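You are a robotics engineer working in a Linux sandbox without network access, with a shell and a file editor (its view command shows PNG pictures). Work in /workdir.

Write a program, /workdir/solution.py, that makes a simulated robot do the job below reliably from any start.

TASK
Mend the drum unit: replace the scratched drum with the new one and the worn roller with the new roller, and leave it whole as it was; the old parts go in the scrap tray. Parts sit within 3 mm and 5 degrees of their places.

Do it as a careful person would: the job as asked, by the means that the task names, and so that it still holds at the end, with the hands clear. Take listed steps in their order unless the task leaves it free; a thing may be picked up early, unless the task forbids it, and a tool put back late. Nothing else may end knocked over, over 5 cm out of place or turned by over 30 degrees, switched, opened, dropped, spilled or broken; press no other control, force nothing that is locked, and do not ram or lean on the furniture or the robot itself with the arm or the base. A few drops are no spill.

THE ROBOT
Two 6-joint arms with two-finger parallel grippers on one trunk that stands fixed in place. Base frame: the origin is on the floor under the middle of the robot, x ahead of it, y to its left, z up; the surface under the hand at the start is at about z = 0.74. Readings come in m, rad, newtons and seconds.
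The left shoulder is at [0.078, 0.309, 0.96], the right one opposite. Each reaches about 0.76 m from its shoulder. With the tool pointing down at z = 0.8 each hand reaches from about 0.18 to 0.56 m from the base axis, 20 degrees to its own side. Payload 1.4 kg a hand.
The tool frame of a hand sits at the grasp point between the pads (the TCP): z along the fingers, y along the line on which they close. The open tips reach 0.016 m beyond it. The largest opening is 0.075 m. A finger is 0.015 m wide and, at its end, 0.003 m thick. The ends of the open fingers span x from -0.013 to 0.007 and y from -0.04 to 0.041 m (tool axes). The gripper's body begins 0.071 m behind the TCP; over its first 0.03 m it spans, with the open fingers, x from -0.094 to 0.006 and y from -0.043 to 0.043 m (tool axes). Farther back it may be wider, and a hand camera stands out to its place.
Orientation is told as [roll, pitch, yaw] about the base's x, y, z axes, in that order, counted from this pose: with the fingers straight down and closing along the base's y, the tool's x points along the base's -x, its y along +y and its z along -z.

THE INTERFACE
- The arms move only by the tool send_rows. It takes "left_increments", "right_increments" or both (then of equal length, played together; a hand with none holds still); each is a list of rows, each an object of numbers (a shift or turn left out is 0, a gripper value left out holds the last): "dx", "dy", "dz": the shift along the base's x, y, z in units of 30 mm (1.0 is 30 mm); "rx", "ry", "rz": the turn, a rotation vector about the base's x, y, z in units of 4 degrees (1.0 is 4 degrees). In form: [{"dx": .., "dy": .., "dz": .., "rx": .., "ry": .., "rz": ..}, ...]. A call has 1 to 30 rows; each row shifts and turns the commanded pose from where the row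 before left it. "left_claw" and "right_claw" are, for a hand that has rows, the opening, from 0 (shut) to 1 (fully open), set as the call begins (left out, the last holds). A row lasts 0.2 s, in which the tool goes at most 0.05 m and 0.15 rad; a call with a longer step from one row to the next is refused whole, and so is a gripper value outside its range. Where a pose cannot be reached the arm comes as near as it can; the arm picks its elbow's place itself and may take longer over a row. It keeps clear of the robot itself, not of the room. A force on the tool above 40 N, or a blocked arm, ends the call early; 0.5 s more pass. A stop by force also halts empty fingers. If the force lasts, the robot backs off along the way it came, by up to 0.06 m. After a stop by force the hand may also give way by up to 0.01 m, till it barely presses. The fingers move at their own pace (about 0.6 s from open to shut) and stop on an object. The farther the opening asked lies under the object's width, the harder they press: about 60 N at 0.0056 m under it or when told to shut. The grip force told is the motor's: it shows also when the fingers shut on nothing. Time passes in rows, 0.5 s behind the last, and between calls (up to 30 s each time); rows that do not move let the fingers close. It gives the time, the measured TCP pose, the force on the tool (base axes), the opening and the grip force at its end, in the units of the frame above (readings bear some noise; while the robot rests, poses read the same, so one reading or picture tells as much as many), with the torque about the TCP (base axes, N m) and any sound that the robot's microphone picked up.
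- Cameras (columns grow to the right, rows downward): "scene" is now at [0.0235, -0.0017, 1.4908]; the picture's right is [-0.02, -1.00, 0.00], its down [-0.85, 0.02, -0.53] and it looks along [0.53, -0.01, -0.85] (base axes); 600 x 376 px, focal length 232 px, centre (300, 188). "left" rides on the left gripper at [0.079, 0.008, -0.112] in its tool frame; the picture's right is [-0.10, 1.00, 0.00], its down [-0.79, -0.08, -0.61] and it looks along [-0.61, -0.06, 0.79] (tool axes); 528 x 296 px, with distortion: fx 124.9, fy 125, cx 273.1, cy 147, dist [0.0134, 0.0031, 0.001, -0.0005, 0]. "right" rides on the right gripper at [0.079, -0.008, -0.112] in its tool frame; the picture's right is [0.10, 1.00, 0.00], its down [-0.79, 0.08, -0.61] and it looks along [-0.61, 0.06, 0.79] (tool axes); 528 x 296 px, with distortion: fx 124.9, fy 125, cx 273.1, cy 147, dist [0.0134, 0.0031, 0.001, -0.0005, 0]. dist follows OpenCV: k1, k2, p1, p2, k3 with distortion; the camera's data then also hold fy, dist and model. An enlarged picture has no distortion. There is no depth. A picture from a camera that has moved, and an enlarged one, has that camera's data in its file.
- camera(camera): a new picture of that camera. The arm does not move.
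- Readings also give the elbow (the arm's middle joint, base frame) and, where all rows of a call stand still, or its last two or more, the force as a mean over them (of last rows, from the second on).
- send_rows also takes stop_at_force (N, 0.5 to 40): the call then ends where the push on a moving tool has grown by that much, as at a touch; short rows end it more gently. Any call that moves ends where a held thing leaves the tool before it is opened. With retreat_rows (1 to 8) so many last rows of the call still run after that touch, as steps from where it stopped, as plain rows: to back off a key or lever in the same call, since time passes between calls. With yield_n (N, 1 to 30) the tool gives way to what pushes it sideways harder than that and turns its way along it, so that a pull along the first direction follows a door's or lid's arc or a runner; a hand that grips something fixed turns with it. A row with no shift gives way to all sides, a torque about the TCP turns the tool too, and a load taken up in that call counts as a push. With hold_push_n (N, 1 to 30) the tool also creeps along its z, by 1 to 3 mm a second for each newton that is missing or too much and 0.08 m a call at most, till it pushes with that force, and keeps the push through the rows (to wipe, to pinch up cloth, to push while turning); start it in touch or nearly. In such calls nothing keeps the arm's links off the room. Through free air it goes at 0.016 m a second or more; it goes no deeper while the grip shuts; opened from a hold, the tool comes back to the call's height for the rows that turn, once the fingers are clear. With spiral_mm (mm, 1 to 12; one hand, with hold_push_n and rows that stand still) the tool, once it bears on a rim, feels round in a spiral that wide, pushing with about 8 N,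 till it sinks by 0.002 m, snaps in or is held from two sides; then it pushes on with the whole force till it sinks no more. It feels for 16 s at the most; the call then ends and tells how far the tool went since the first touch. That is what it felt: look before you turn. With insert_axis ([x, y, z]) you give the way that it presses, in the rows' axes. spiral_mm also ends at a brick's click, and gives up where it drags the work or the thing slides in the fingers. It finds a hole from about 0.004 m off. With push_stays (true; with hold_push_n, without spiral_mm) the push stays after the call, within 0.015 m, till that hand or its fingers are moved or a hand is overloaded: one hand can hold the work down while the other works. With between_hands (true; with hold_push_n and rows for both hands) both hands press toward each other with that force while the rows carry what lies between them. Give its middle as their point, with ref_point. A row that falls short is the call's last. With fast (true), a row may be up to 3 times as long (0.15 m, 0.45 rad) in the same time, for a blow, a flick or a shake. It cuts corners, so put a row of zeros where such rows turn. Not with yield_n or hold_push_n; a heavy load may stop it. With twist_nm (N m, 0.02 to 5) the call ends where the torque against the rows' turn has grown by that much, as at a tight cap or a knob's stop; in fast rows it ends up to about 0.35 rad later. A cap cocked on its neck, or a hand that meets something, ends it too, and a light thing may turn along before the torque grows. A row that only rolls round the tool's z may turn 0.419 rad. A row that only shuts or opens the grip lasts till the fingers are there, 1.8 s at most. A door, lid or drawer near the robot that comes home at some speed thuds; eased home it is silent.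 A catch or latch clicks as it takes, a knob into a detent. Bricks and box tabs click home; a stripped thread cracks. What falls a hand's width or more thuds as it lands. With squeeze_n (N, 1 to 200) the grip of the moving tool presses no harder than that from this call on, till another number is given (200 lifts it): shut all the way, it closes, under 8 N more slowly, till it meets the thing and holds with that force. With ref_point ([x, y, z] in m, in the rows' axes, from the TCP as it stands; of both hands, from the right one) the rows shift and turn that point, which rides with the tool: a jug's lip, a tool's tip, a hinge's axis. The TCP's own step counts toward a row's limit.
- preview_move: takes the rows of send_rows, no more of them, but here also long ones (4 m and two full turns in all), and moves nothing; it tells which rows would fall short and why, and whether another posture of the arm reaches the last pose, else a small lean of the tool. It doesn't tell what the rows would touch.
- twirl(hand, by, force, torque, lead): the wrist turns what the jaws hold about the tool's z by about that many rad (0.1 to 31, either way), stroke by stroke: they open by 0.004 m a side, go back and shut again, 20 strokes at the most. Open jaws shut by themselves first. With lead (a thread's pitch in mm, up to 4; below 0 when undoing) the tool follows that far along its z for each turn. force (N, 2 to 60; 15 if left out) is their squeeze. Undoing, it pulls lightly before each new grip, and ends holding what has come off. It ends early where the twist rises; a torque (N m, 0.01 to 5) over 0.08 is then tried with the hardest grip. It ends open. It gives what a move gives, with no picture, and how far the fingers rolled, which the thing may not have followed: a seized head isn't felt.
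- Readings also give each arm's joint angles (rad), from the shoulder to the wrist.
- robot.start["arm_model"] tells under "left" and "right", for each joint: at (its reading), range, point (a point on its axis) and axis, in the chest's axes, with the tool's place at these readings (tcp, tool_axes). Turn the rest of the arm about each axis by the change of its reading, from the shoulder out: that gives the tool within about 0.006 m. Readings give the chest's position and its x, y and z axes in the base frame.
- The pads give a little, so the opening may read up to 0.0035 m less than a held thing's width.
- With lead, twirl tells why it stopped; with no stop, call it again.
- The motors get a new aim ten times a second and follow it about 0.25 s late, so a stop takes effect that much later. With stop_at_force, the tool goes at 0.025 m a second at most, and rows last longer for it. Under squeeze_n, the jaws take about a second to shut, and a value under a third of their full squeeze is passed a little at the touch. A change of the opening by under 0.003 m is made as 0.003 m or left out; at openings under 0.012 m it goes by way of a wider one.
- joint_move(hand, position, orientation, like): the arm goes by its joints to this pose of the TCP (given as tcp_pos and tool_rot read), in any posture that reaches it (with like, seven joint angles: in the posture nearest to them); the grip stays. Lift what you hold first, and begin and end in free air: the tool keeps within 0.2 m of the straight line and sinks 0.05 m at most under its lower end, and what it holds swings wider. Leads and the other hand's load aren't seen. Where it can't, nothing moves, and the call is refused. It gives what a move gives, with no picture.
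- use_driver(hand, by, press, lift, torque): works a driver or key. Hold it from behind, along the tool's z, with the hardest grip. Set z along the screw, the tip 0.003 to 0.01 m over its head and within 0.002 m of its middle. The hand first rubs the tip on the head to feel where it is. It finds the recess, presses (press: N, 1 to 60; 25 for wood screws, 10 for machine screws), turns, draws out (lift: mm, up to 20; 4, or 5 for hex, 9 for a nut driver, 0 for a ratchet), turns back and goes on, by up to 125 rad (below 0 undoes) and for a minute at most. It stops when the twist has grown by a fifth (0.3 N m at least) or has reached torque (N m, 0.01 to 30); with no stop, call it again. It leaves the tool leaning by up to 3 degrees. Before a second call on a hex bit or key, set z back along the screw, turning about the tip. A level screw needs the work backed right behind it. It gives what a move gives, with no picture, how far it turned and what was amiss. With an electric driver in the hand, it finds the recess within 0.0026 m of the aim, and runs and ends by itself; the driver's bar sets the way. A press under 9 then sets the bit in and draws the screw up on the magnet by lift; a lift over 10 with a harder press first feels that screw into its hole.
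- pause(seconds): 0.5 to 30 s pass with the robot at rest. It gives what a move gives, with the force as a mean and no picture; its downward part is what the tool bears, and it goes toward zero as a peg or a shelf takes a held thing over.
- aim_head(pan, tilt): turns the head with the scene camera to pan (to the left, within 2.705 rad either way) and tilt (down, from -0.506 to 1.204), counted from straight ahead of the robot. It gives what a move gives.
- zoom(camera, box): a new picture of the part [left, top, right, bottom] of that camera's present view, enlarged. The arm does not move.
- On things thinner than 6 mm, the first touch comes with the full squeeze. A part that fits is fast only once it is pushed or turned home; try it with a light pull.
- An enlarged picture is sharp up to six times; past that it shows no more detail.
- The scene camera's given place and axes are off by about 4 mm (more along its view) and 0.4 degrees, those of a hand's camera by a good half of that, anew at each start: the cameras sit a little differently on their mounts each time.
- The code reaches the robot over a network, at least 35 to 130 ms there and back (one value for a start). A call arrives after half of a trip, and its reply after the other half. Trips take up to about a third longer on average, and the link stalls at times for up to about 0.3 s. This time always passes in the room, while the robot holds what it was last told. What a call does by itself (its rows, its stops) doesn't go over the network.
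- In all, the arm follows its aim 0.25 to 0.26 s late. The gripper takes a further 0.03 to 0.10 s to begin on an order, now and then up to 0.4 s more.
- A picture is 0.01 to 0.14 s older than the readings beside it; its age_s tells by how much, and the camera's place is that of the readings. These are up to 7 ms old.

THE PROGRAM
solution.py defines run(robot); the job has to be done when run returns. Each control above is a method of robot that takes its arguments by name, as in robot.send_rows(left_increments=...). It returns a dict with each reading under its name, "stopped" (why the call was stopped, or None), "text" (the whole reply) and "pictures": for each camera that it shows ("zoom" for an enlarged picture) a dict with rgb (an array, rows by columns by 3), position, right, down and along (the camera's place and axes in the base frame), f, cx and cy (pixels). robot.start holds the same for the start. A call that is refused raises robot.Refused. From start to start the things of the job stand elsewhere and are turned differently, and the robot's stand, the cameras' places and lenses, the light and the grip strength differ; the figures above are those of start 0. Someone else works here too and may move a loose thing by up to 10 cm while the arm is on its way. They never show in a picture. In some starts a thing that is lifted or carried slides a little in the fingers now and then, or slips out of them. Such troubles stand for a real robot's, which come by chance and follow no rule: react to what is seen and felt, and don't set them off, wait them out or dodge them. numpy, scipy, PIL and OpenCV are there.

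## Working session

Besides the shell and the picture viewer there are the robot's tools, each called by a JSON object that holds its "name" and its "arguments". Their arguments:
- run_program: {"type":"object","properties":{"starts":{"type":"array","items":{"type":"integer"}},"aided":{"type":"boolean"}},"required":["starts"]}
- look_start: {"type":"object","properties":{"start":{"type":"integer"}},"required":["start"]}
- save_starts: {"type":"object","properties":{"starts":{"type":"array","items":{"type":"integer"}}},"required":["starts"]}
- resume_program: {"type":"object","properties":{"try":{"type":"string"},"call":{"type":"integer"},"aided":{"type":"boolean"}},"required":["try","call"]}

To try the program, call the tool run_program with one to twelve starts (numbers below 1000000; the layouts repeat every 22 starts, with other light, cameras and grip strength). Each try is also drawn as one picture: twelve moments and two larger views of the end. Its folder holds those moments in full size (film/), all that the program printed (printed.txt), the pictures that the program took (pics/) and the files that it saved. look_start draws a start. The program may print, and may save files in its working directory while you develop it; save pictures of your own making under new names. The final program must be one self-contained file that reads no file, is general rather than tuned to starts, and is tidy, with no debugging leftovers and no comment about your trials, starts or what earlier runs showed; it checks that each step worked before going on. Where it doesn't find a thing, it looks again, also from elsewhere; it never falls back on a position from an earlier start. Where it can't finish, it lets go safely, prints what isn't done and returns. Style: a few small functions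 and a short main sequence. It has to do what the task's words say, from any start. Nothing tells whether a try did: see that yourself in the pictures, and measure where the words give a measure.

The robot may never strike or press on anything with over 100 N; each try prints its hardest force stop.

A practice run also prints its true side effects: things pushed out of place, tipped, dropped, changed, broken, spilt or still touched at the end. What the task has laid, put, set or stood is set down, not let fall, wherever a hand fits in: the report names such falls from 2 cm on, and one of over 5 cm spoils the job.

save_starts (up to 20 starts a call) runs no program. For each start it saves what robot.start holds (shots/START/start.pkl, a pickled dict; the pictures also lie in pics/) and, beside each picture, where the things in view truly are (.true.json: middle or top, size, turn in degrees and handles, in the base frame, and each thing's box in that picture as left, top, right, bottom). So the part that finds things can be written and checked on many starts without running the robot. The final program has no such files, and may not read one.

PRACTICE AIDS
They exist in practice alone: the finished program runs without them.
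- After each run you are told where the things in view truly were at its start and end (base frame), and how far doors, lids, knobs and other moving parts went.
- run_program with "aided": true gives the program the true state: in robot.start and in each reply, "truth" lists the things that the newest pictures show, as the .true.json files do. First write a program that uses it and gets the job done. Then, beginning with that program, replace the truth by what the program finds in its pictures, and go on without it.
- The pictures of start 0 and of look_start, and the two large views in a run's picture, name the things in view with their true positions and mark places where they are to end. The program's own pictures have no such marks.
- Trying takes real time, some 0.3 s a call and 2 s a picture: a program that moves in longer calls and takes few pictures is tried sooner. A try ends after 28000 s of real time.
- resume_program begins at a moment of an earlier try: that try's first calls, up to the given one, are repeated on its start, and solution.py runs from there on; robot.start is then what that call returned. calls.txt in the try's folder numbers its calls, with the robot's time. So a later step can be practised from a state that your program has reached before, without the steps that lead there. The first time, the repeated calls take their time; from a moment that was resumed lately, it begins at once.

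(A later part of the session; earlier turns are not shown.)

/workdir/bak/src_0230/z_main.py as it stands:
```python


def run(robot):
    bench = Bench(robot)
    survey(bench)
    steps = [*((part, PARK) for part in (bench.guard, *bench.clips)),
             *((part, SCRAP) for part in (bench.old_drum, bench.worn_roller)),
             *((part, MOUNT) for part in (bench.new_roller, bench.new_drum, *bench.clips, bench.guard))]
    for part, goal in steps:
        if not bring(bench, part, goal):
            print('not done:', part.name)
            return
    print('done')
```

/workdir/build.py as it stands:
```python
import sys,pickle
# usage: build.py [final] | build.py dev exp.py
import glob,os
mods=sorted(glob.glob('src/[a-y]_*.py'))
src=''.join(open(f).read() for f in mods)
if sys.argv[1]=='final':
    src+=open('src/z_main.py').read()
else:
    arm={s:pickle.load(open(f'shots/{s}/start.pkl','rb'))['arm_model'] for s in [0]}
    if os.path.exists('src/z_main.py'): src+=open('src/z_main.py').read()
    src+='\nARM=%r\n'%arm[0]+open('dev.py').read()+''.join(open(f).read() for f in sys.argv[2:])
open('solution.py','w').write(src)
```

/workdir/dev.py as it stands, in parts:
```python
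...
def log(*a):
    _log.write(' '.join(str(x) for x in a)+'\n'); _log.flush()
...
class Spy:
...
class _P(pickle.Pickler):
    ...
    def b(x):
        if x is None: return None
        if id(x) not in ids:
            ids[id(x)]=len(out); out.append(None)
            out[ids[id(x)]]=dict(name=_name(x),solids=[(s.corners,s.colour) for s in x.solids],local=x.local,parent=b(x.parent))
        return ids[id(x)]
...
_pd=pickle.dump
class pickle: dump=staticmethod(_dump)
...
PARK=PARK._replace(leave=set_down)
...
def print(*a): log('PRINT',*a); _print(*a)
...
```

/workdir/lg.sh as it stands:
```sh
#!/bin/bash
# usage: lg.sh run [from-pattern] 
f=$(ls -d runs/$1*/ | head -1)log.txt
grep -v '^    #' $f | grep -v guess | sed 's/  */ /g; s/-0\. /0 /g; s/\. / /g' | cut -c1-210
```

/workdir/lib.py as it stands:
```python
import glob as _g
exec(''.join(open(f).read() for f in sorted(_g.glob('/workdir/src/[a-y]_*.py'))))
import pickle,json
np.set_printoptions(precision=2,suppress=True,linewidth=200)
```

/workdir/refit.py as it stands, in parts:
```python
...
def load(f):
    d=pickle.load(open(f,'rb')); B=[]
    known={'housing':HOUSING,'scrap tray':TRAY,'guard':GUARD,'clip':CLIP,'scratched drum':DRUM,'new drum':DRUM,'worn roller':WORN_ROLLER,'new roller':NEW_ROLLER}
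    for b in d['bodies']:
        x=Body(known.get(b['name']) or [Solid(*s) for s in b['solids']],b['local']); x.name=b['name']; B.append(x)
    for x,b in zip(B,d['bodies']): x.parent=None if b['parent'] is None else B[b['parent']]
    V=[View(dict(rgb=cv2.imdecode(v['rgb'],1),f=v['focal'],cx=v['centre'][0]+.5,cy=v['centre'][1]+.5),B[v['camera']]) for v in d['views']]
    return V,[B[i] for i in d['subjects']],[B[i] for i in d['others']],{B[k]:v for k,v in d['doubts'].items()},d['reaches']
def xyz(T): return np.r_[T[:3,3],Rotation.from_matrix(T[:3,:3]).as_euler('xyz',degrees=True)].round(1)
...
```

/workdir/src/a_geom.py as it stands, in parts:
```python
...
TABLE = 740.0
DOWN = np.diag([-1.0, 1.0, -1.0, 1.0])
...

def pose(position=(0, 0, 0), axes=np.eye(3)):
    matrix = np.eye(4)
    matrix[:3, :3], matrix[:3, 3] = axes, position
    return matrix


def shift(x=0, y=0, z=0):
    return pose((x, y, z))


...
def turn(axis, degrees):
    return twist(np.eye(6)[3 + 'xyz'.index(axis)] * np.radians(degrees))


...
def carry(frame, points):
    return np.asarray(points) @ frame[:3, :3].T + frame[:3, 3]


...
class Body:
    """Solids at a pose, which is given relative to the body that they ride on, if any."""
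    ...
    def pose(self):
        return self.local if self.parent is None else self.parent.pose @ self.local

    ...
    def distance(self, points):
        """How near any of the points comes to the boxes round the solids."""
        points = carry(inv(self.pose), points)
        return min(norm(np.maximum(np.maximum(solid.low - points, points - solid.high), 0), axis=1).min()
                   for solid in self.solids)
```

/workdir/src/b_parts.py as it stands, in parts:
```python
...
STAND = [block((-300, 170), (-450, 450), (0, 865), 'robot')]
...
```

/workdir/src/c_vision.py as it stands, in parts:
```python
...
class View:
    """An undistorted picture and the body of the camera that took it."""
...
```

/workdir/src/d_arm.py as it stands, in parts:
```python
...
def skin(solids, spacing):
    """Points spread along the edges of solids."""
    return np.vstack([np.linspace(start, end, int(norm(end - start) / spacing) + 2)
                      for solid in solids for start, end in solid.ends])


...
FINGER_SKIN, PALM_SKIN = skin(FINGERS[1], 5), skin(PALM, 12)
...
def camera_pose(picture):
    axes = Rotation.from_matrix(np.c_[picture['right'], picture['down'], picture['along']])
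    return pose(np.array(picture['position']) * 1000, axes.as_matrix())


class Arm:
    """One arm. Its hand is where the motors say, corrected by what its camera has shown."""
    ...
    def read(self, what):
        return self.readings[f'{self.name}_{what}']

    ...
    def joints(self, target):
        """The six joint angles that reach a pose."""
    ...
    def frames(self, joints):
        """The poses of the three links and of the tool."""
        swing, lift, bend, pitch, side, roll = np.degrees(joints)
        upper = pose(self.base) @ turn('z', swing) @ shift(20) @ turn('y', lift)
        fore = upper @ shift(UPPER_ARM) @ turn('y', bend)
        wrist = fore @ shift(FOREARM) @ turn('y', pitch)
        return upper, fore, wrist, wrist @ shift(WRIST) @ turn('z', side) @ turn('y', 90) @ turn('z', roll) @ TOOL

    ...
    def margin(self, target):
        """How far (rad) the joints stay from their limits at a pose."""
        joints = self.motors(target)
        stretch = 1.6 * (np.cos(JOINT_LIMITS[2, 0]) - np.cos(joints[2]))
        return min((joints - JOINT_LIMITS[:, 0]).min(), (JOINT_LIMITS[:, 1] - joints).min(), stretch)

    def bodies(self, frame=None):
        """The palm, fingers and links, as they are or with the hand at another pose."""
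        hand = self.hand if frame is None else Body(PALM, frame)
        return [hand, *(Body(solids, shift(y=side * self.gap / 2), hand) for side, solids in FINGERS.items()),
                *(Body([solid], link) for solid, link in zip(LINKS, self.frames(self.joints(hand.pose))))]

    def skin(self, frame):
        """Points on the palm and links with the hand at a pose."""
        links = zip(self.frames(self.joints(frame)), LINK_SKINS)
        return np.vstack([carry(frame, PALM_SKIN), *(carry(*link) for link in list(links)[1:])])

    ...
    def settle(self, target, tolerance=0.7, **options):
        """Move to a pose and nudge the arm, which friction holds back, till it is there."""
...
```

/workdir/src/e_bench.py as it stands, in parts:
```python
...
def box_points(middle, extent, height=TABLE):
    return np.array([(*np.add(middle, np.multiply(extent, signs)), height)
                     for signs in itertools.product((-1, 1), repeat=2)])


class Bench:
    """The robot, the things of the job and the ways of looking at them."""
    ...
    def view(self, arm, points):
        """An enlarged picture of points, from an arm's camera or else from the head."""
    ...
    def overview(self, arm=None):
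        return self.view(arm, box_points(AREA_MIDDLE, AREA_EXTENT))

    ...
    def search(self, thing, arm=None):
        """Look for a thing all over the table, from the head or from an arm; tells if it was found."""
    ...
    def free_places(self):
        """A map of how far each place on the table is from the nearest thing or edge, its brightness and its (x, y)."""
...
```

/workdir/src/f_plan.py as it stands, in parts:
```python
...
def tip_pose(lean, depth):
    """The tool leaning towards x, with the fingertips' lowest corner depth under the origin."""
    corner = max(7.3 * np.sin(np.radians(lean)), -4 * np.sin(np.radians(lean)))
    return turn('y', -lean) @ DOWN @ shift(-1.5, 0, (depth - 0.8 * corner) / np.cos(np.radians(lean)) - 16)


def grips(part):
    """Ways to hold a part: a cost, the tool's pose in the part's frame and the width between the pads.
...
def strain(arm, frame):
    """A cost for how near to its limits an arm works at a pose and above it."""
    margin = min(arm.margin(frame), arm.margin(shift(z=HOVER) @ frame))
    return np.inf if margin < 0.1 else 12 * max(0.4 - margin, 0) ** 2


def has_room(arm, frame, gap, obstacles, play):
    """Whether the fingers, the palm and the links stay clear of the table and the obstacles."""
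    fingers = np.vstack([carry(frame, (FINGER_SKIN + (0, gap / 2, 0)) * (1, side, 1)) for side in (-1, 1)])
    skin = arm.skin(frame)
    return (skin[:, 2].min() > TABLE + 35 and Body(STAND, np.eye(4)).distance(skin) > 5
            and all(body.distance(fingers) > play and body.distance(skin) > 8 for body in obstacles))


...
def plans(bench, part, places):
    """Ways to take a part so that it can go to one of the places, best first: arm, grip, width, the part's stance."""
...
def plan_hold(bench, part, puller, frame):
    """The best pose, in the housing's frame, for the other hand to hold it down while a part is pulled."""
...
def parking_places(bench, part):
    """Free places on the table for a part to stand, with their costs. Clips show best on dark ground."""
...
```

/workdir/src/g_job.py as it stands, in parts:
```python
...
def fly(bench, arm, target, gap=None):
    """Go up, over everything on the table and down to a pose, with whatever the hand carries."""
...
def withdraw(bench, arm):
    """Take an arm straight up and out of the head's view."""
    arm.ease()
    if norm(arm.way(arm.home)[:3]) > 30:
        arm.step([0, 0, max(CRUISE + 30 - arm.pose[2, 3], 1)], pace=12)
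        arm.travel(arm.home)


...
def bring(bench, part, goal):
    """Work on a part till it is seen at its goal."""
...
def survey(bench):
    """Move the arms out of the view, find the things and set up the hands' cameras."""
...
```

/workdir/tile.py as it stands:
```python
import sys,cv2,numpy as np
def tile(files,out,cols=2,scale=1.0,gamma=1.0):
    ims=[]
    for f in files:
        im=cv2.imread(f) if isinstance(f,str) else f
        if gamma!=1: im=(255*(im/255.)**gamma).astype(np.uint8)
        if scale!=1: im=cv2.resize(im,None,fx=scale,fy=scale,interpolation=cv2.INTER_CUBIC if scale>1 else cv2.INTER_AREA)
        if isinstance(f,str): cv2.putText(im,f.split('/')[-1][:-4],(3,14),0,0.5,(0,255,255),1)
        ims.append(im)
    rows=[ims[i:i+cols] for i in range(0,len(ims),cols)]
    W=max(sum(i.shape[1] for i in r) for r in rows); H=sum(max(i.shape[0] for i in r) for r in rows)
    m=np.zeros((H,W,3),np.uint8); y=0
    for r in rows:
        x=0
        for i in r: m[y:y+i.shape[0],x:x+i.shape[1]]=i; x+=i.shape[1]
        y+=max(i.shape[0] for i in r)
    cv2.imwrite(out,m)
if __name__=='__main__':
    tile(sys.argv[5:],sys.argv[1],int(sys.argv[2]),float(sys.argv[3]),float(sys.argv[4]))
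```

```bash
cd /workdir && cat > t9.py <<'E'
from lib import *
from scipy.optimize import least_squares
st=pickle.load(open('shots/0/start.pkl','rb'))
class R: start=st
rd=dict(st); rd.update(left_finger_gap=0.04,right_finger_gap=0); L,Rr=[Arm(R,n,rd) for n in('left','right')]
D=[]
for T,G,r in pickle.load(open('runs/031_start0/probe.pkl','rb')):
    m=re.search(r'row 8: the arm would meet the other arm; short by ([\d.]+) m',r)
    if m and r.count('row ')==2: D.append((T,shift(0,1000*float(m[1]))@G))
print(len(D))
names=['palm','f-','f+','upper','fore','wrist']; ds=[]
for T,G in D:
    pts=np.vstack([Rr.skin(T),carry(T,FINGER_SKIN)]); ds.append(min(b.distance(pts) for b in L.bodies(G)))
print(np.percentile(ds,[0,10,25,50,75,90,100]))
def seg(a,b): return np.linspace(a,b,14)
def caps(arm,T,p):
    F=arm.frames(arm.joints(T))
    return [(carry(T,seg((p[0],0,p[1]),(p[2],0,p[3]))),p[4]),(carry(T,seg((p[5],0,p[6]),(p[7],0,p[8]))),p[9]),(seg(F[1][:3,3],F[2][:3,3]),p[10]),(seg(F[2][:3,3],carry(F[2],(74,0,0))),p[11])]
def res(p): return np.array([min(norm(a[:,None]-b[None],axis=2).min()-ra-rb for a,ra in caps(Rr,T,p) for b,rb in caps(L,G,p)) for T,G in D])
best=None
for p0 in ([-44,-166,-44,-60,55, -30,-60,0,0,25,50,50],[-44,-166,-30,-30,55, -30,-110,80,-120,25,50,50],[-44,-166,0,0,50, -30,-110,80,-120,35,45,45]):
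    s=least_squares(lambda p:np.r_[res(p),0.02*(p-p0)],np.array(p0,float),loss='soft_l1',f_scale=3,max_nfev=40); print(s.x.round(),np.percentile(res(s.x),[0,5,25,50,75,95,100]))
E
python3 t9.py
```

```text
137
[ 0.    0.    0.    0.    0.81 17.47 45.91]
[ -44. -111.  -44. -120.   59.  173.  -15.  103.  -83.  -31.   56.   67.] [-31.22 -14.91  -5.35   0.06   6.19  14.34  45.56]
[ -61. -111.  -31.  -82.   46.  -66. -103.  162.  -69.  -31.   68.   66.] [-27.72 -13.83  -5.39   0.06   5.12  13.25  52.5 ]
[ -59. -156.  -37.  -92.   53. -205.   -2.  163. -145.  -35.   68.   65.] [-19.35 -12.67  -5.47  -0.16   5.66  16.61  48.54]
```

```bash
cd /workdir && cat >> t9.py <<'E'
E
python3 - <<'E'
src=open('/workdir/t9.py').read().split('def seg(')[0]
exec(src)
for (T,G),d in sorted(zip(D,ds),key=lambda x:-x[1])[:16]:
    A,B=L.bodies(G),Rr.bodies(T); out=[]
    for a,na in zip(A,names):
      for i,sa in enumerate(a.solids):
        for b,nb in zip(B,names):
          for j,sb in enumerate(b.solids):
            pa=carry(a.pose,skin([sa],8)); pb=carry(b.pose,skin([sb],8))
            out.append((round(min(Body([sb],b.pose).distance(pa),Body([sa],a.pose).distance(pb))),f'{na}{i}',f'{nb}{j}'))
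    print(round(d),sorted(out)[:3],carry(inv(T),G[:3,3]).round(),carry(inv(G),T[:3,3]).round())
E
```

```text
137
[ 0.    0.    0.    0.    0.81 17.47 45.91]
46 [(46, 'f-2', 'palm0'), (51, 'f-1', 'palm0'), (53, 'wrist0', 'wrist0')] [-101. -138.  -67.] [ -57. -152.   87.]
32 [(32, 'f-1', 'palm0'), (43, 'f-2', 'palm1'), (44, 'f-2', 'wrist0')] [-190.  -63.  -81.] [-123. -113.  136.]
29 [(29, 'palm0', 'wrist0'), (38, 'f-2', 'palm0'), (40, 'palm0', 'palm0')] [-154. -142.  -63.] [-201.   11.   85.]
28 [(28, 'palm0', 'wrist0'), (37, 'palm0', 'palm1'), (40, 'palm0', 'palm0')] [-161. -142.  -77.] [-211.   43.   76.]
27 [(27, 'palm2', 'wrist0'), (29, 'palm2', 'palm1'), (48, 'palm2', 'palm0')] [-131.  -66.   -2.] [122. -30.  75.]
26 [(25, 'wrist0', 'wrist0'), (28, 'f-2', 'palm0'), (32, 'palm0', 'palm0')] [-167.  -60.  -33.] [  54. -170.   28.]
22 [(22, 'palm0', 'palm0'), (22, 'palm0', 'wrist0'), (34, 'f-2', 'palm0')] [-206.  -56.  -24.] [-203.  -56.   42.]
22 [(20, 'palm2', 'wrist0'), (22, 'palm2', 'palm1'), (42, 'palm2', 'palm0')] [-176.  -52.  -14.] [167. -51.  58.]
21 [(21, 'palm0', 'wrist0'), (24, 'f-2', 'palm0'), (26, 'palm0', 'palm0')] [-162.  -95.  -38.] [-167.    0.   94.]
21 [(21, 'palm0', 'palm0'), (33, 'wrist0', 'wrist0'), (36, 'f-2', 'palm0')] [-196.  -84.    4.] [-212.  -17.   15.]
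21 [(20, 'wrist0', 'wrist0'), (26, 'palm1', 'wrist0'), (29, 'wrist0', 'palm1')] [-199.   -8.  -18.] [ -35. -196.  -20.]
19 [(19, 'f-2', 'wrist0'), (24, 'f-1', 'wrist0'), (24, 'palm0', 'wrist0')] [-177.    1. -102.] [  19. -184.   86.]
19 [(19, 'palm0', 'palm0'), (19, 'wrist0', 'palm0'), (29, 'palm1', 'palm0')] [-173. -149.   15.] [-223.  -24.  -45.]
18 [(18, 'palm0', 'palm0'), (26, 'wrist0', 'wrist0'), (29, 'f+2', 'palm0')] [-191.  -98.  -32.] [-209.   37.   46.]
17 [(17, 'f-2', 'palm0'), (20, 'palm0', 'palm0'), (23, 'palm0', 'palm2')] [66. 91. -3.] [ -23. -110.    5.]
16 [(16, 'palm0', 'wrist0'), (18, 'palm0', 'palm1'), (26, 'palm0', 'fore0')] [-163. -129. -103.] [-191.   97.   89.]
```

```bash
cd /workdir && python3 - <<'E'
src=open('/workdir/t9.py').read().split('def seg(')[0]
exec(src)
D.append((shift(327.5,28.1,782)@pose(axes=Rotation.from_euler('xyz',[0.141,0.021,-0.917]).as_matrix())@DOWN,shift(397.4,134.4,878.9)@pose(axes=Rotation.from_euler('xyz',[0,-0.433,-0.881]).as_matrix())@DOWN)); ds.append(35)
ds=np.array(ds); o=np.argsort(-ds)[:14]
res=[]
for x in (-60,-44,-30,-15):
  for z0,z1 in ((-60,-60),(-90,-90),(-120,-120),(-166,-166),(-60,-166),(-90,-166),(-30,-166),(-30,-240),(-60,-240),(0,-166)):
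    s=np.linspace((x,0,z0),(x,0,z1),12)
    d=np.array([norm(carry(T,s)[:,None]-carry(G,s)[None],axis=2).min() for T,G in D])
    res.append((d[o].max()-np.percentile(d,30),x,z0,z1,d[o].round(),np.percentile(d,[0,10,30,50,90]).round()))
for r in sorted(res,key=lambda r:r[0])[:6]: print(r)
E
```

```text
137
[ 0.    0.    0.    0.    0.81 17.47 45.91]
(np.float64(83.63987834142715), -44, -60, -60, array([164., 185., 176., 157., 159., 181., 157., 139., 200., 137., 136., 143., 172., 147.]), array([ 76.,  99., 117., 126., 166.]))
(np.float64(84.05083655149652), -60, -60, -60, array([165., 190., 162., 137., 136., 184., 155., 112., 202., 115., 108., 131., 166., 124.]), array([ 72.,  98., 118., 130., 169.]))
(np.float64(85.59330312544627), -44, -90, -90, array([164., 192., 183., 160., 158., 198., 154., 141., 209., 146., 139., 137., 169., 143.]), array([ 91., 110., 123., 132., 168.]))
(np.float64(85.81958865694493), -60, -90, -90, array([163., 197., 169., 139., 135., 201., 151., 115., 210., 122., 110., 125., 163., 119.]), array([ 80., 111., 124., 136., 171.]))
(np.float64(86.92060595071132), -60, -120, -120, array([162., 204., 176., 142., 135., 218., 148., 117., 219., 130., 113., 119., 160., 114.]), array([ 89., 116., 132., 142., 176.]))
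(np.float64(87.20838254228255), -44, -120, -120, array([165., 199., 191., 163., 158., 215., 152., 144., 217., 154., 142., 130., 166., 138.]), array([107., 121., 130., 138., 174.]))
```

```bash
cd /workdir && ./lg.sh 029_start10 | head -32 | cut -c1-170; python3 tile.py v/a.png 2 1 0.8 runs/029_start10/over_56.jpg runs/029_start10/f005.jpg
```

```text
 search housing #5 [[461.0, 34.0, 138.0], [759.0, -21.0, 87.0], [811.0, 92.0, 36.0], [764.0, -120.0, 99.0]]
 f003 #7 v1 H80 G93 c84 c87 od72 wr0 | H[1.2 2.1 0 0 0 0] cam[0 1 1.7 0.2 -0.1 0] | at [466.1 45.2 740 -40.4] H-true[-5.8 0.3 0 -0.4]
 search scrap tray #8 [[530.0, -174.0, 168.0], [461.0, 55.0, 144.0], [492.0, -70.0, 75.0], [733.0, -132.0, 33.0]]
 f008 #13 v1 tray45 | tray[0.4 0 0 0 0 0] | at [529.6 -172.4 740 169.2]
 f009 #13 v1 tray45 | tray[-2.4 0 0 0 0 0] | at [529.6 -172.4 740 169.2]
 f010 #13 v1 tray45 | tray[-2.4 0 0 0 0 0] | at [529.6 -172.4 740 169.2]
 f011 #14 v1 tray11 | tray[1.3 3.4 0 0 0 1.3] | at [458.9 -63.4 740 76.7]
 f012 #14 v1 tray23 | tray[1.8 0.4 0 0 0 -0.2] | at [453.6 -61.5 740 79.2]
 f013 #14 v1 tray23 | tray[1.8 0.3 0 0 0 -0.2] | at [453.7 -61.5 740 79.2]
 search scrap tray #17 [[578.0, -413.0, 96.0], [491.0, -82.0, 117.0], [529.0, -193.0, 78.0], [428.0, 6.0, 150.0]]
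 f018 #22 v1 tray1 | tray[-1.3 4.1 2.6 0 0 2] | at [451 18.8 742.6 142.4]
 f019 #22 v1 tray22 | tray[-1 1.6 1.1 0 0 1.7] | at [447.1 10.5 741.1 136]
 f020 #22 v1 tray22 | tray[-1.2 1.8 1.3 0 0 2] | at [447.1 10.2 741.3 136.4]
 f021 #23 v1 tray0 | tray[0 0 0 0 0 0] | at [577.9 -413.1 740 96]
 f022 #23 v1 tray0 | tray[0 0 0 0 0 0] | at [577.9 -413.1 740 96]
 f023 #23 v1 tray0 | tray[0 0 0 0 0 0] | at [577.9 -413.1 740 96]
 f024 #26 v1 tray0 | tray[0 0 0 0 0 0] | at [0 0 0 0]
 f025 #26 v1 tray0 | tray[0 0 0 0 0 0] | at [-28 -16.8 0 0]
 f026 #26 v1 tray0 | tray[0 0 0 0 0 0] | at [-28 -16.8 0 0]
 search scrap tray #29 [[542.0, -172.0, 171.0], [484.0, 252.0, 84.0], [485.0, 128.0, 105.0], [533.0, 510.0, 108.0]]
 f031 #34 v1 tray54 | tray[-0.1 0.1 2.3 0 0 -0.1] | at [537.2 -174.2 742.3 170.7] tray-true[1.2 -1.2 2.3 1.7]
 f032 #34 v1 tray60 | tray[0 2.7 2.1 0 0 0] | at [537.2 -174 742.1 170.8] tray-true[1.2 -1 2.1 1.8]
 f033 #34 v1 tray57 | tray[-0.1 2.8 2.3 0 0 -0.1] | at [537.2 -174.1 742.3 170.7] tray-true[1.2 -1.1 2.3 1.7]
 f034 #37 v1 tray11 | tray[7.3 -0.6 0 0 0 -1.6] | at [530.1 -172.2 742.1 169.2]
 f035 #37 v1 tray41 | tray[-1.7 -0.8 0 0 0 0.4] | at [528 -171.8 742.1 169.2]
 f036 #37 v1 tray43 | tray[-1.8 -0.8 0 0 0 0.4] | at [528.1 -171.8 742.1 169.2]
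 search new drum #38 [[552.0, 288.0, 174.0], [487.0, 304.0, 162.0], [737.0, -138.0, 57.0], [696.0, 28.0, 6.0]]
 f038 #40 v1 nd93 | nd[-2.4 -1.7 4.1 0 0.4 -0.2] | at [546.5 287.9 762.1 174.6] nd-true[-3.5 1.9 -1.9 -0.4]
 search new roller #41 [[442.0, 18.0, 141.0], [529.0, 246.0, 174.0], [478.0, -10.0, 147.0], [405.0, 56.0, 132.0]]
 f041 #44 v1 nr82 | nr[-0.9 -0.5 2.8 0 0.4 0] | at [543.4 243.1 754.8 174.6] nr-true[-2.6 2.1 -3.2 -0.4]
 f042 #46 v1 tip84 tip79 | cam[3.6 0.1 3.1 0 0 0] | at [268.7 67.1 858.5 179.8]
 f043 #50 v1 tip78 tip83 | cam[-1.5 -0.2 -2.9 0 0 0] | at [268.6 -51.8 858.6 179.9][ WARN:0@0.030] global loadsave.cpp:275 findDecoder imread_('runs/029_start10/f005.jpg'): can't open/read file: check file path/integrity
Traceback (most recent call last):
  File "/workdir/tile.py", line 19, in <module>
    tile(sys.argv[5:],sys.argv[1],int(sys.argv[2]),float(sys.argv[3]),float(sys.argv[4]))
    ~~~~^^^^^^^^^^^^^^^^^^^^^^^^^^^^^^^^^^^^^^^^^^^^^^^^^^^^^^^^^^^^^^^^^^^^^^^^^^^^^^^^^
  File "/workdir/tile.py", line 6, in tile
    if gamma!=1: im=(255*(im/255.)**gamma).astype(np.uint8)
                          ~~^~~~~
TypeError: unsupported operand type(s) for /: 'NoneType' and 'float'
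```

View /workdir/v/a.png

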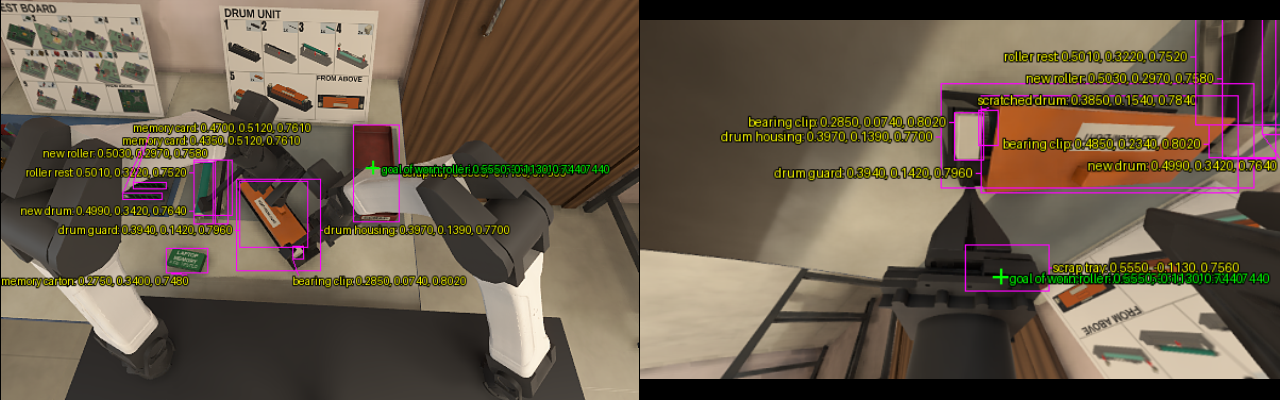

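```bash
cd /workdir && python3 tile.py v/a.png 2 1 0.8 runs/029_start10/over_56.jpg runs/029_start10/f008.jpg; cat exp_k.py | head -50
```

```text
def _run(robot):
    bench=Bench(robot); data=[]
    for arm in bench.arms: arm.travel(arm.home,gap=0)
    for arm,ax in ((bench.arms[1],turn('x',25)),(bench.arms[1],turn('y',-25)),(bench.arms[1],turn('y',20)@turn('x',-15)@turn('z',60))):
        T=shift(330,-200,TABLE+45)@ax@DOWN
        arm.travel(shift(z=50)@T); arm.settle(T); data.append([]); cum=np.zeros(6); aim=arm.told
        for k,dz in enumerate([-12,-10,-4,-4,-4,-4,-4,-4,-4,-4,-4]):
            r=arm.step([0,0,dz],pace=4,after=[STILL]*2); aim=shift(z=dz)@aim
            data[-1].append((aim,arm.told,np.r_[arm.read('wrist_force'),arm.read('torque')],arm.read('joint angles')))
            if r['stopped'] or arm.force()>26: break
        arm.step([0,0,60])
    _pd(data,open('k.pkl','wb'))
```

View /workdir/v/a.png

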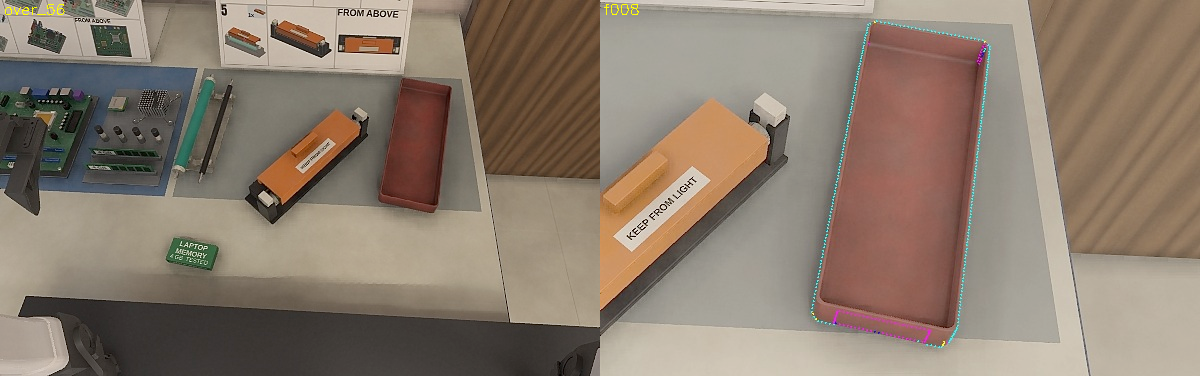

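```bash
cd /workdir && cat > off.py <<'E'
from refit import *
import glob,time
def pic(f):
    d=json.load(open(f+'.json')); d['rgb']=cv2.imread(f+'.png')[...,::-1].copy(); return d
def truth(s):
    t=json.load(open(glob.glob(f'shots/{s}/pics/*scene.true.json')[0])); return t['things'] if isinstance(t,dict) else t
def fake(s):
    class R: start=pickle.load(open(f'shots/{s}/start.pkl','rb')); Refused=KeyError
    b=Bench(R); T={x['name']:x for x in truth(s)}
    at=lambda n,z,extra=0: shift(*np.array(T[n].get('centre') or T[n]['top'])[:2]*1000,z)@turn('z',T[n]['yaw']+extra)
    b.housing.local=at('drum housing',TABLE); b.tray.local=at('scrap',TABLE,90)
    b.new_drum.local=at('new drum',T['new drum']['centre'][2]*1000); b.new_roller.local=at('new roller',758)
    b.things+=[b.housing,b.tray,b.new_drum,b.new_roller]
    return b
E
cat > t9.py <<'E'
from off import *
b=fake(10)
fs=sorted(glob.glob('runs/029_start10/pics/*zoom.json')); p=pic(fs[-1][:-5]); print(fs[-1],p['f'])
b.scene=Body([],camera_pose(p)); b.overview=lambda arm=None:View(p,b.scene)
room,br,grid=b.free_places(); cv2.imwrite('v/a.png',np.clip(room*3,0,255)[::-1,::-1])
P=parking_places(b,b.guard); print(len(P),[(round(c,1),xyz(x)[[0,1,5]]) for c,x in P[:5]])
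t=time.time(); PL=plans(b,b.guard,P); print(len(PL),time.time()-t)
for arm,grip,width,stance in PL[:30]:
    h=plan_hold(b,b.guard,arm,stance@grip); print(arm.name,xyz(stance@grip@DOWN),width,h and xyz(h[1]@DOWN))
E
python3 t9.py
```

```text
runs/029_start10/pics/108_zoom.json 430.6
3 [(np.float64(1.7), array([ 320., -110., -100.])), (np.float64(2.3), array([580., 130., -40.])), (np.float64(2.5), array([ 280., -110.,   80.]))]
15 0.12328672409057617
left [478.2  52.4 821.9   0.  -15.   50. ] 60 None
left [477.4  51.4 822.   -0.  -20.   50. ] 60 None
left [477.9  55.  821.9  -0.  -15.  -40. ] 14.2 None
left [479.   53.3 821.5  -0.  -10.   50. ] 60 None
left [477.   55.8 822.    0.  -20.  -40. ] 14.2 None
left [476.   56.7 822.1   0.  -25.  -40. ] 14.2 None
left [475.   57.5 822.    0.  -30.  -40. ] 14.2 None
left [478.9  54.3 821.5   0.  -10.  -40. ] 14.2 None
left [473.9  58.4 821.8   0.  -35.  -40. ] 14.2 None
left [479.7  54.2 821.1   0.   -5.   50. ] 60 None
left [472.9  59.3 821.5   0.  -40.  -40. ] 14.2 None
left [ 479.1   53.5  821.1    0.    -5.  -130. ] 60 None
left [ 478.4   52.7  820.5    0.     0.  -130. ] 60 None
left [ 479.8   54.3  821.5    0.   -10.  -130. ] 60 None
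left [ 477.8   51.9  820.6    0.     5.  -130. ] 60 None[ WARN:0@0.345] global loadsave.cpp:1063 imwrite_ Unsupported depth image for selected encoder is fallbacked to CV_8U.
```

```bash
cd /workdir && cat >> t9.py <<'E'
print()
arm=b.arms[1]
for cost,grip,width in grips(b.guard):
    T=b.guard.pose@grip
    if min(arm.margin(T),arm.margin(shift(z=55)@T))>0.05: print(xyz(T@DOWN)[3:],width,round(arm.margin(T),2),round(arm.margin(shift(z=55)@T),2),has_room(arm,T,width+12,[x for x in b.things if x is not b.guard],0.8),[round(arm.margin(p@grip),2) for c,p in P],plan_hold(b,b.guard,arm,T) is not None)
E
python3 t9.py 2>/dev/null | tail -n +18
```

```text
left [ 477.8   51.9  820.6    0.     5.  -130. ] 60 None

[  0. -25.  50.] 60 0.45 0.28 True [np.float64(0.74), np.float64(-0.26), np.float64(-0.34)] True
[  0. -30.  50.] 60 0.7 0.54 True [np.float64(0.68), np.float64(-0.26), np.float64(-0.4)] True
[ -0. -35.  50.] 60 0.91 0.78 True [np.float64(0.62), np.float64(-0.26), np.float64(-0.46)] True
[  0. -40.  50.] 60 1.06 0.97 True [np.float64(0.57), np.float64(-0.26), np.float64(-0.52)] True
```

View /workdir/v/a.png

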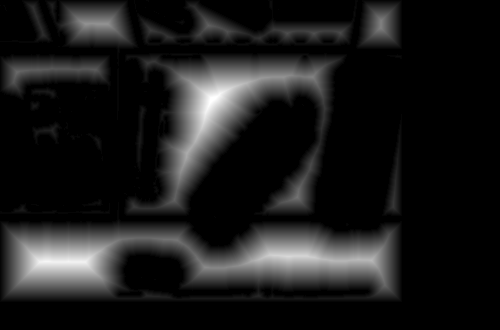

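```bash
cd /workdir && cat >> t9.py <<'E'
print('--')
for cost,grip,width in grips(b.guard):
    T=P[0][1]@grip
    if width==60 and arm.margin(b.guard.pose@grip)>0.3:
        sk=arm.skin(T); print(xyz(T@DOWN),arm.margin(shift(z=55)@T),sk[:,2].min(),Body(STAND,np.eye(4)).distance(sk),[round(x.distance(sk)) for x in b.things])
E
python3 t9.py 2>/dev/null | sed -n '/^--/,$p'; python3 tile.py v/a.png 2 1 0.6 start0/pics/000_scene.png runs/029_start9/film/00*.png
```

```text
--
[ 315.6 -109.2  786.8    0.   -25.   -10. ] 0.8299559502005533 838.2230820237774 0.0 [138, 172, 176, 146, 166, 173, 107, 374, 340]
[ 314.3 -109.   786.7    0.   -30.   -10. ] 0.7670999997039569 828.2571500692704 0.0 [145, 172, 187, 153, 172, 173, 113, 374, 341]
[ 313.  -108.8  786.5   -0.   -35.   -10. ] 0.706963034884045 815.3329551541428 0.0 [152, 173, 197, 159, 178, 174, 118, 375, 342]
[ 311.6 -108.5  786.2   -0.   -40.   -10. ] 0.6496993992077389 802.0576605944524 0.0 [157, 174, 208, 165, 182, 175, 124, 376, 342]
```

View /workdir/v/a.png

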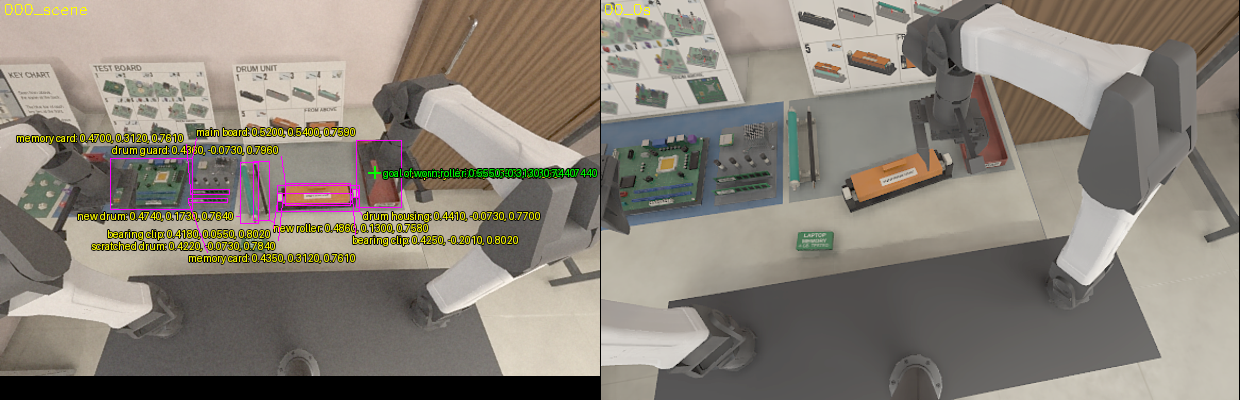

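```bash
cd /workdir && ./lg.sh 029_start15 | grep -A12 -m1 'clip slipped' | cut -c1-170; n=$(./lg.sh 029_start15 | grep -A12 -m1 'clip slipped' | grep -m1 'search clip' | sed 's/.*#\([0-9]*\).*/\1/'); ls runs/029_start15/pics | tail -3; ls runs/029_start15/over_* | tail -22 | tr '\n' ' '; python3 - <<E
import cv2,glob,json,numpy as np
fs=sorted(glob.glob('runs/029_start15/pics/*zoom.json'))
ims=[]
for f in fs[-260:]:
    d=json.load(open(f)); q=np.array([.415,.349,.752])-d['position']; p=np.array([q@d['right'],q@d['down']])/(q@d['along'])*d['f']+(d['cx'],d['cy'])
    im=cv2.imread(f[:-4]+'png'); w=int(35*d['f']/np.linalg.norm(q)/1000); x,y=p.astype(int)
    if q@d['along']>0 and w>35 and w<x<im.shape[1]-w and w<y<im.shape[0]-w:
        c=cv2.resize(im[y-w:y+w,x-w:x+w],(200,200)); cv2.putText(c,f[-13:-10],(3,14),0,.5,(0,0,255)); ims.append(c)
import tile; tile.tile(ims[:12],'v/a.png',6)
E
```

```text
PRINT clip: the clip slipped out
 f474 #629 v1 H81 nd54 nr62 | H[0 0 0 0 0 0] | at [504.8 32.8 740 -75] H-true[5.1 -1.1 0 0]
 f475 #630 v1 c28 | c[1.1 0.1 0 0 0.1 -0.3] | at [453.7 150.6 807.1 -75.3] c-true[38.7 -198.4 50 0.7]
 search clip #631 [[364.0, 541.0, 56.0], [445.0, -77.0, 141.0], [400.0, 111.0, 56.0], [354.0, 103.0, 141.0]]
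 f512 #636 v1 c39 | c[0 -1.8 0 0 0 1.7] | at [399.4 116.4 757.6 105] c-true[-15.6 -232.6 0.5 1]
 f513 #636 v1 c38 | c[-0.6 -0.8 0 0 0 -1.4] | at [398.6 115.5 757.6 101.9] c-true[-16.4 -233.5 0.5 -2.1]
 f514 #636 v1 c39 | c[0 -1.8 0 0 0 1.7] | at [399.4 116.4 757.6 105] c-true[-15.6 -232.6 0.5 1]
 f515 #637 v1 c42 | c[0.1 0 0 0 0 -0.2] | at [373 108.1 757.6 -68.1] c-true[-42 -240.9 0.5 7.9]
 f516 #637 v1 c42 | c[0 0 0 0 0 3.1] | at [372.9 108.1 757.6 -68.7] c-true[-42.1 -240.9 0.5 7.3]
 f517 #637 v1 c42 | c[0.1 0 0 0 0 3.1] | at [372.9 108.1 757.6 -68.7] c-true[-42.1 -240.9 0.5 7.3]
 search clip #640 [[538.0, 0.0, 56.0], [528.0, 38.0, 141.0], [168.0, -432.0, 141.0], [430.0, 104.0, 113.0]]
 f554 #645 v1 c49 | c[0.1 0.2 0.1 0 0 -0.2] | at [453.7 114.8 757.7 -113.8] c-true[38.7 -234.2 0.6 -37.8]
 f555 #645 v1 c0 | c[0 0 0 0 0 0] | at [466.9 124.5 757.6 -113.6] c-true[51.9 -224.5 0.5 -37.6]
905_zoom.png
908_zoom.json
908_zoom.png
runs/029_start15/over_640.jpg runs/029_start15/over_652.jpg runs/029_start15/over_664.jpg runs/029_start15/over_673.jpg runs/029_start15/over_685.jpg runs/029_start15/over_697.jpg runs/029_start15/over_706.jpg runs/029_start15/over_718.jpg runs/029_start15/over_730.jpg runs/029_start15/over_739.jpg runs/029_start15/over_751.jpg runs/029_start15/over_763.jpg runs/029_start15/over_772.jpg runs/029_start15/over_789.jpg runs/029_start15/over_798.jpg runs/029_start15/over_8.jpg runs/029_start15/over_81.jpg runs/029_start15/over_810.jpg runs/029_start15/over_822.jpg runs/029_start15/over_831.jpg runs/029_start15/over_843.jpg runs/029_start15/over_90.jpg 
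```

View /workdir/v/a.png

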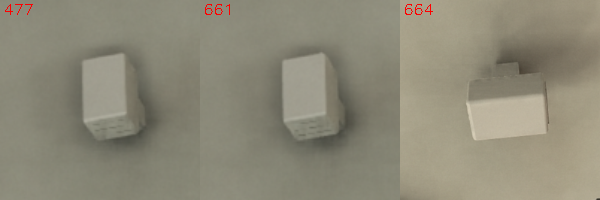

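```bash
cd /workdir && cat > exp_c.py <<'E'
def _run(robot):
    bench=Bench(robot); survey(bench); rng=np.random.default_rng(int(bench.housing.pose[0,3]*100))
    for part in (bench.guard,*bench.clips):
        if not bring(bench,part,PARK): return
    def T(name):
        t=Spy.truth['things'] if isinstance(Spy.truth,dict) else Spy.truth
        return [x for x in t if name in x['name'] and 'centre' in x]
    def pack(v): return dict(rgb=cv2.imencode('.png',v.rgb)[1],f=v.focal,cx=v.centre[0]+.5,cy=v.centre[1]+.5,cam=v.camera.pose)
    bench.overview(); off=bench.housing.pose[:3,3]+(0,0,30)-np.array(T('housing')[0]['centre'])*1000; off[2]=0
    data=[]; pos=[c.pose[:3,3].copy() for c in bench.clips]; H=bench.housing.pose
    for c in bench.clips: bench.things.remove(c)
    room,br,grid=bench.free_places()
    for k in range(26):
        i=k%2; p=pos[i]
        opts=[(min(a.margin(F),a.margin(shift(z=90)@F))+rng.uniform(0,.5)*(a.margin(F)>.15),a,F) for a in bench.arms for yaw in range(-120,121,15) for lean in (0,20) for F in [shift(*p[:2],TABLE+3)@turn('z',yaw)@tip_pose(lean,0)] if has_room(a,F,50,bench.things,3)]
        if not opts: continue
        m,arm,F=max(opts,key=lambda o:min(o[0],.4)+o[0]*.2)
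        if arm.margin(F)<0.05: continue
        try:
            fly(bench,arm,shift(z=40)@F,50); arm.settle(F,2); arm.grip(0,squeeze_n=20); got=arm.gap>5
            if got:
                for _ in range(200):
                    cells=grid[(room>25)&(grid[...,0]<600)&(grid[...,0]>290)&((br<np.percentile(br[room>25],35))|(rng.random()<.35))]; q=cells[rng.integers(len(cells))]
                    G=shift(*q,TABLE+rng.uniform(20,45))@turn('z',rng.uniform(-150,150))@turn('x',rng.uniform(-35,35))@tip_pose(rng.uniform(-35,42),0)
                    if norm(q-pos[1-i][:2])>90 and strain(arm,G)<1 and has_room(arm,G,50,bench.things,3): break
                fly(bench,arm,G); arm.grip(50)
        except Trouble as e: log('T',e)
        before=bench.overview() if False else None
        withdraw(bench,arm); over=bench.overview()
        cs=T('bearing clip')
        if len(cs)<2: log('hidden'); continue
        c=max(cs,key=lambda x:norm(np.array(x['centre'])*1000+off-pos[1-i])); pos[i]=np.array(c['centre'])*1000+off
        v=bench.view(None,box_points(pos[i][:2],(45,45),pos[i][2]))
        data.append(dict(truth=c,pos=pos[i].copy(),head=pack(v),over=pack(over),things=[(x.name,x.pose) for x in bench.things])); log('sample',k,got,c)
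        _pd(data,open('clips.pkl','wb'))
E
python3 build.py dev exp_c.py
```

```text
(no output)
```

{"name": "run_program", "arguments": {"starts": [3,7,12,14], "aided": true}}

```text
start 3: the program ran to its end; ended at 342 s after 245 calls; force stops 0; side effects: none; picture: runs/032_start3/film.png
truly, at the start (base frame, m): drum housing middle [0.435, -0.067, 0.77], turned -98.0 degrees; new roller middle [0.523, 0.141, 0.758], turned 1.0 degrees; new drum middle [0.523, 0.186, 0.764], turned 1.0 degrees; drum guard middle [0.431, -0.066, 0.796], turned -98.0 degrees; bearing clip middle [0.435, 0.062, 0.802], turned -98.0 degrees; bearing clip middle [0.399, -0.191, 0.802], turned -98.0 degrees; scratched drum middle [0.417, -0.064, 0.784], turned -98.0 degrees; scrap top [0.555, -0.313, 0.744], turned -90.0 degrees; memory carton middle [0.275, 0.14, 0.748], turned -98.0 degrees; memory card middle [0.435, 0.312, 0.761], turned -90.0 degrees; roller rest middle [0.523, 0.166, 0.752], turned 1.0 degrees; push pin middle [0.512, 0.255, 0.766], turned 90.0 degrees; memory card middle [0.47, 0.312, 0.761], turned -90.0 degrees; push pin middle [0.512, 0.293, 0.766], turned 90.0 degrees; scrap tray middle [0.555, -0.313, 0.756], turned -90.0 degrees; push pin middle [0.512, 0.331, 0.766], turned 90.0 degrees
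truly, at the end (base frame, m): drum housing middle [0.436, -0.068, 0.77], turned -98.0 degrees; new roller middle [0.523, 0.141, 0.758], turned 1.0 degrees; new drum middle [0.523, 0.186, 0.764], turned 1.0 degrees; drum guard middle [0.301, -0.163, 0.761], turned -98.0 degrees; bearing clip middle [0.566, 0.09, 0.75], turned 61.0 degrees; bearing clip middle [0.609, -0.167, 0.752], turned -125.0 degrees; scratched drum middle [0.418, -0.065, 0.784], turned -98.0 degrees; worn roller middle [0.418, -0.065, 0.766], turned -98.0 degrees; scrap top [0.555, -0.313, 0.744], turned -90.0 degrees; memory card middle [0.435, 0.312, 0.761], turned -90.0 degrees; memory card middle [0.47, 0.312, 0.761], turned -90.0 degrees; push pin middle [0.512, 0.369, 0.766], turned 90.0 degrees; push pin middle [0.512, 0.331, 0.766], turned 90.0 degrees; push pin middle [0.512, 0.293, 0.766], turned 90.0 degrees; memory carton middle [0.275, 0.14, 0.748], turned -98.0 degrees; push pin middle [0.512, 0.255, 0.766], turned 90.0 degrees

start 7: the program ran to its end; ended at 666 s after 400 calls; force stops 0; side effects: none; picture: runs/032_start7/film.png
truly, at the start (base frame, m): drum housing middle [0.458, -0.035, 0.77], turned -81.0 degrees; new roller middle [0.573, 0.165, 0.758], turned 2.0 degrees; new drum middle [0.572, 0.209, 0.764], turned 2.0 degrees; drum guard middle [0.453, -0.036, 0.796], turned -81.0 degrees; bearing clip middle [0.418, 0.088, 0.802], turned -81.0 degrees; bearing clip middle [0.46, -0.165, 0.802], turned -81.0 degrees; scratched drum middle [0.439, -0.038, 0.784], turned -81.0 degrees; scrap top [0.555, -0.263, 0.744], turned -90.0 degrees; memory carton middle [0.275, 0.19, 0.748], turned -98.0 degrees; scrap tray middle [0.555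, -0.263, 0.756], turned -90.0 degrees; memory card middle [0.435, 0.362, 0.761], turned -90.0 degrees; push pin middle [0.512, 0.305, 0.766], turned 90.0 degrees; memory card middle [0.47, 0.362, 0.761], turned -90.0 degrees; push pin middle [0.512, 0.343, 0.766], turned 90.0 degrees; roller rest middle [0.572, 0.189, 0.752], turned 2.0 degrees; push pin middle [0.512, 0.381, 0.766], turned 90.0 degrees
truly, at the end (base frame, m): drum housing middle [0.458, -0.036, 0.77], turned -81.0 degrees; new roller middle [0.573, 0.165, 0.758], turned 2.0 degrees; new drum middle [0.572, 0.209, 0.764], turned 2.0 degrees; drum guard middle [0.317, -0.024, 0.761], turned -80.0 degrees; bearing clip middle [0.334, 0.235, 0.747], turned 52.0 degrees; bearing clip middle [0.627, -0.002, 0.747], turned -76.0 degrees; scratched drum middle [0.439, -0.039, 0.784], turned -81.0 degrees; worn roller middle [0.439, -0.039, 0.766], turned -81.0 degrees; scrap top [0.555, -0.263, 0.744], turned -90.0 degrees; memory card middle [0.435, 0.362, 0.761], turned -90.0 degrees; memory card middle [0.47, 0.362, 0.761], turned -90.0 degrees; memory carton middle [0.275, 0.19, 0.748], turned -98.0 degrees; push pin middle [0.512, 0.419, 0.766], turned 90.0 degrees; push pin middle [0.512, 0.381, 0.766], turned 90.0 degrees; push pin middle [0.512, 0.343, 0.766], turned 90.0 degrees; push pin middle [0.512, 0.305, 0.766], turned 90.0 degrees

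start 12: the program ran to its end; ended at 738 s after 437 calls; force stops 0; side effects: none; picture: runs/032_start12/film.png
truly, at the start (base frame, m): drum housing middle [0.455, -0.011, 0.77], turned -27.0 degrees; new roller middle [0.513, 0.223, 0.758], turned -19.0 degrees; new drum middle [0.527, 0.266, 0.764], turned -19.0 degrees; drum guard middle [0.453, -0.015, 0.796], turned -27.0 degrees; bearing clip middle [0.332, 0.029, 0.802], turned -27.0 degrees; bearing clip middle [0.561, -0.085, 0.802], turned -27.0 degrees; scratched drum middle [0.447, -0.028, 0.784], turned -27.0 degrees; scrap top [0.555, -0.213, 0.744], turned -90.0 degrees; memory carton middle [0.275, 0.24, 0.748], turned -98.0 degrees; scrap tray middle [0.555, -0.213, 0.756], turned -90.0 degrees; roller rest middle [0.521, 0.247, 0.752], turned -19.0 degrees; push pin middle [0.512, 0.355, 0.766], turned 90.0 degrees; memory card middle [0.435, 0.412, 0.761], turned -90.0 degrees
truly, at the end (base frame, m): drum housing middle [0.454, -0.01, 0.77], turned -27.0 degrees; new roller middle [0.513, 0.223, 0.758], turned -19.0 degrees; new drum middle [0.527, 0.266, 0.764], turned -19.0 degrees; drum guard middle [0.305, -0.128, 0.761], turned -87.0 degrees; bearing clip middle [0.606, 0.046, 0.747], turned -63.0 degrees; bearing clip middle [0.483, 0.051, 0.752], turned 61.0 degrees; scratched drum middle [0.446, -0.027, 0.784], turned -27.0 degrees; worn roller middle [0.446, -0.027, 0.766], turned -27.0 degrees; scrap top [0.555, -0.213, 0.744], turned -90.0 degrees; memory card middle [0.435, 0.412, 0.761], turned -90.0 degrees; memory carton middle [0.275, 0.24, 0.748], turned -98.0 degrees; memory card middle [0.47, 0.412, 0.761], turned -90.0 degrees; push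 pin middle [0.512, 0.431, 0.766], turned 90.0 degrees; push pin middle [0.512, 0.393, 0.766], turned 90.0 degrees; push pin middle [0.512, 0.469, 0.766], turned 90.0 degrees; push pin middle [0.512, 0.355, 0.766], turned 90.0 degrees

start 14: the program ran to its end; ended at 504 s after 306 calls; force stops 0; side effects: none; picture: runs/032_start14/film.png
truly, at the start (base frame, m): drum housing middle [0.459, -0.077, 0.77], turned -118.0 degrees; new roller middle [0.55, 0.105, 0.758], turned 0.0 degrees; new drum middle [0.519, 0.175, 0.757], turned 167.0 degrees; drum guard middle [0.455, -0.075, 0.796], turned -118.0 degrees; bearing clip middle [0.502, 0.045, 0.802], turned -118.0 degrees; bearing clip middle [0.382, -0.182, 0.802], turned -118.0 degrees; scratched drum middle [0.442, -0.069, 0.784], turned -118.0 degrees; scrap top [0.555, -0.313, 0.744], turned -90.0 degrees; memory carton middle [0.275, 0.14, 0.748], turned -98.0 degrees; push pin middle [0.512, 0.255, 0.766], turned 90.0 degrees; memory card middle [0.435, 0.312, 0.761], turned -90.0 degrees; roller rest middle [0.55, 0.13, 0.752], turned 0.0 degrees; memory card middle [0.47, 0.312, 0.761], turned -90.0 degrees; push pin middle [0.512, 0.293, 0.766], turned 90.0 degrees; push pin middle [0.512, 0.331, 0.766], turned 90.0 degrees; cooler holder middle [0.53, 0.312, 0.749], turned -90.0 degrees
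truly, at the end (base frame, m): drum housing middle [0.459, -0.078, 0.77], turned -118.0 degrees; new roller middle [0.55, 0.105, 0.758], turned 0.0 degrees; new drum middle [0.519, 0.175, 0.757], turned 167.0 degrees; drum guard middle [0.302, -0.205, 0.761], turned -87.0 degrees; bearing clip middle [0.609, -0.103, 0.747], turned -146.0 degrees; bearing clip middle [0.585, -0.235, 0.747], turned -159.0 degrees; scratched drum middle [0.442, -0.069, 0.784], turned -118.0 degrees; worn roller middle [0.442, -0.069, 0.766], turned -118.0 degrees; scrap top [0.555, -0.313, 0.744], turned -90.0 degrees; memory card middle [0.435, 0.312, 0.761], turned -90.0 degrees; memory card middle [0.47, 0.312, 0.761], turned -90.0 degrees; push pin middle [0.512, 0.369, 0.766], turned 90.0 degrees; push pin middle [0.512, 0.331, 0.766], turned 90.0 degrees; push pin middle [0.512, 0.293, 0.766], turned 90.0 degrees; memory carton middle [0.275, 0.14, 0.748], turned -98.0 degrees; push pin middle [0.512, 0.255, 0.766], turned 90.0 degrees
```

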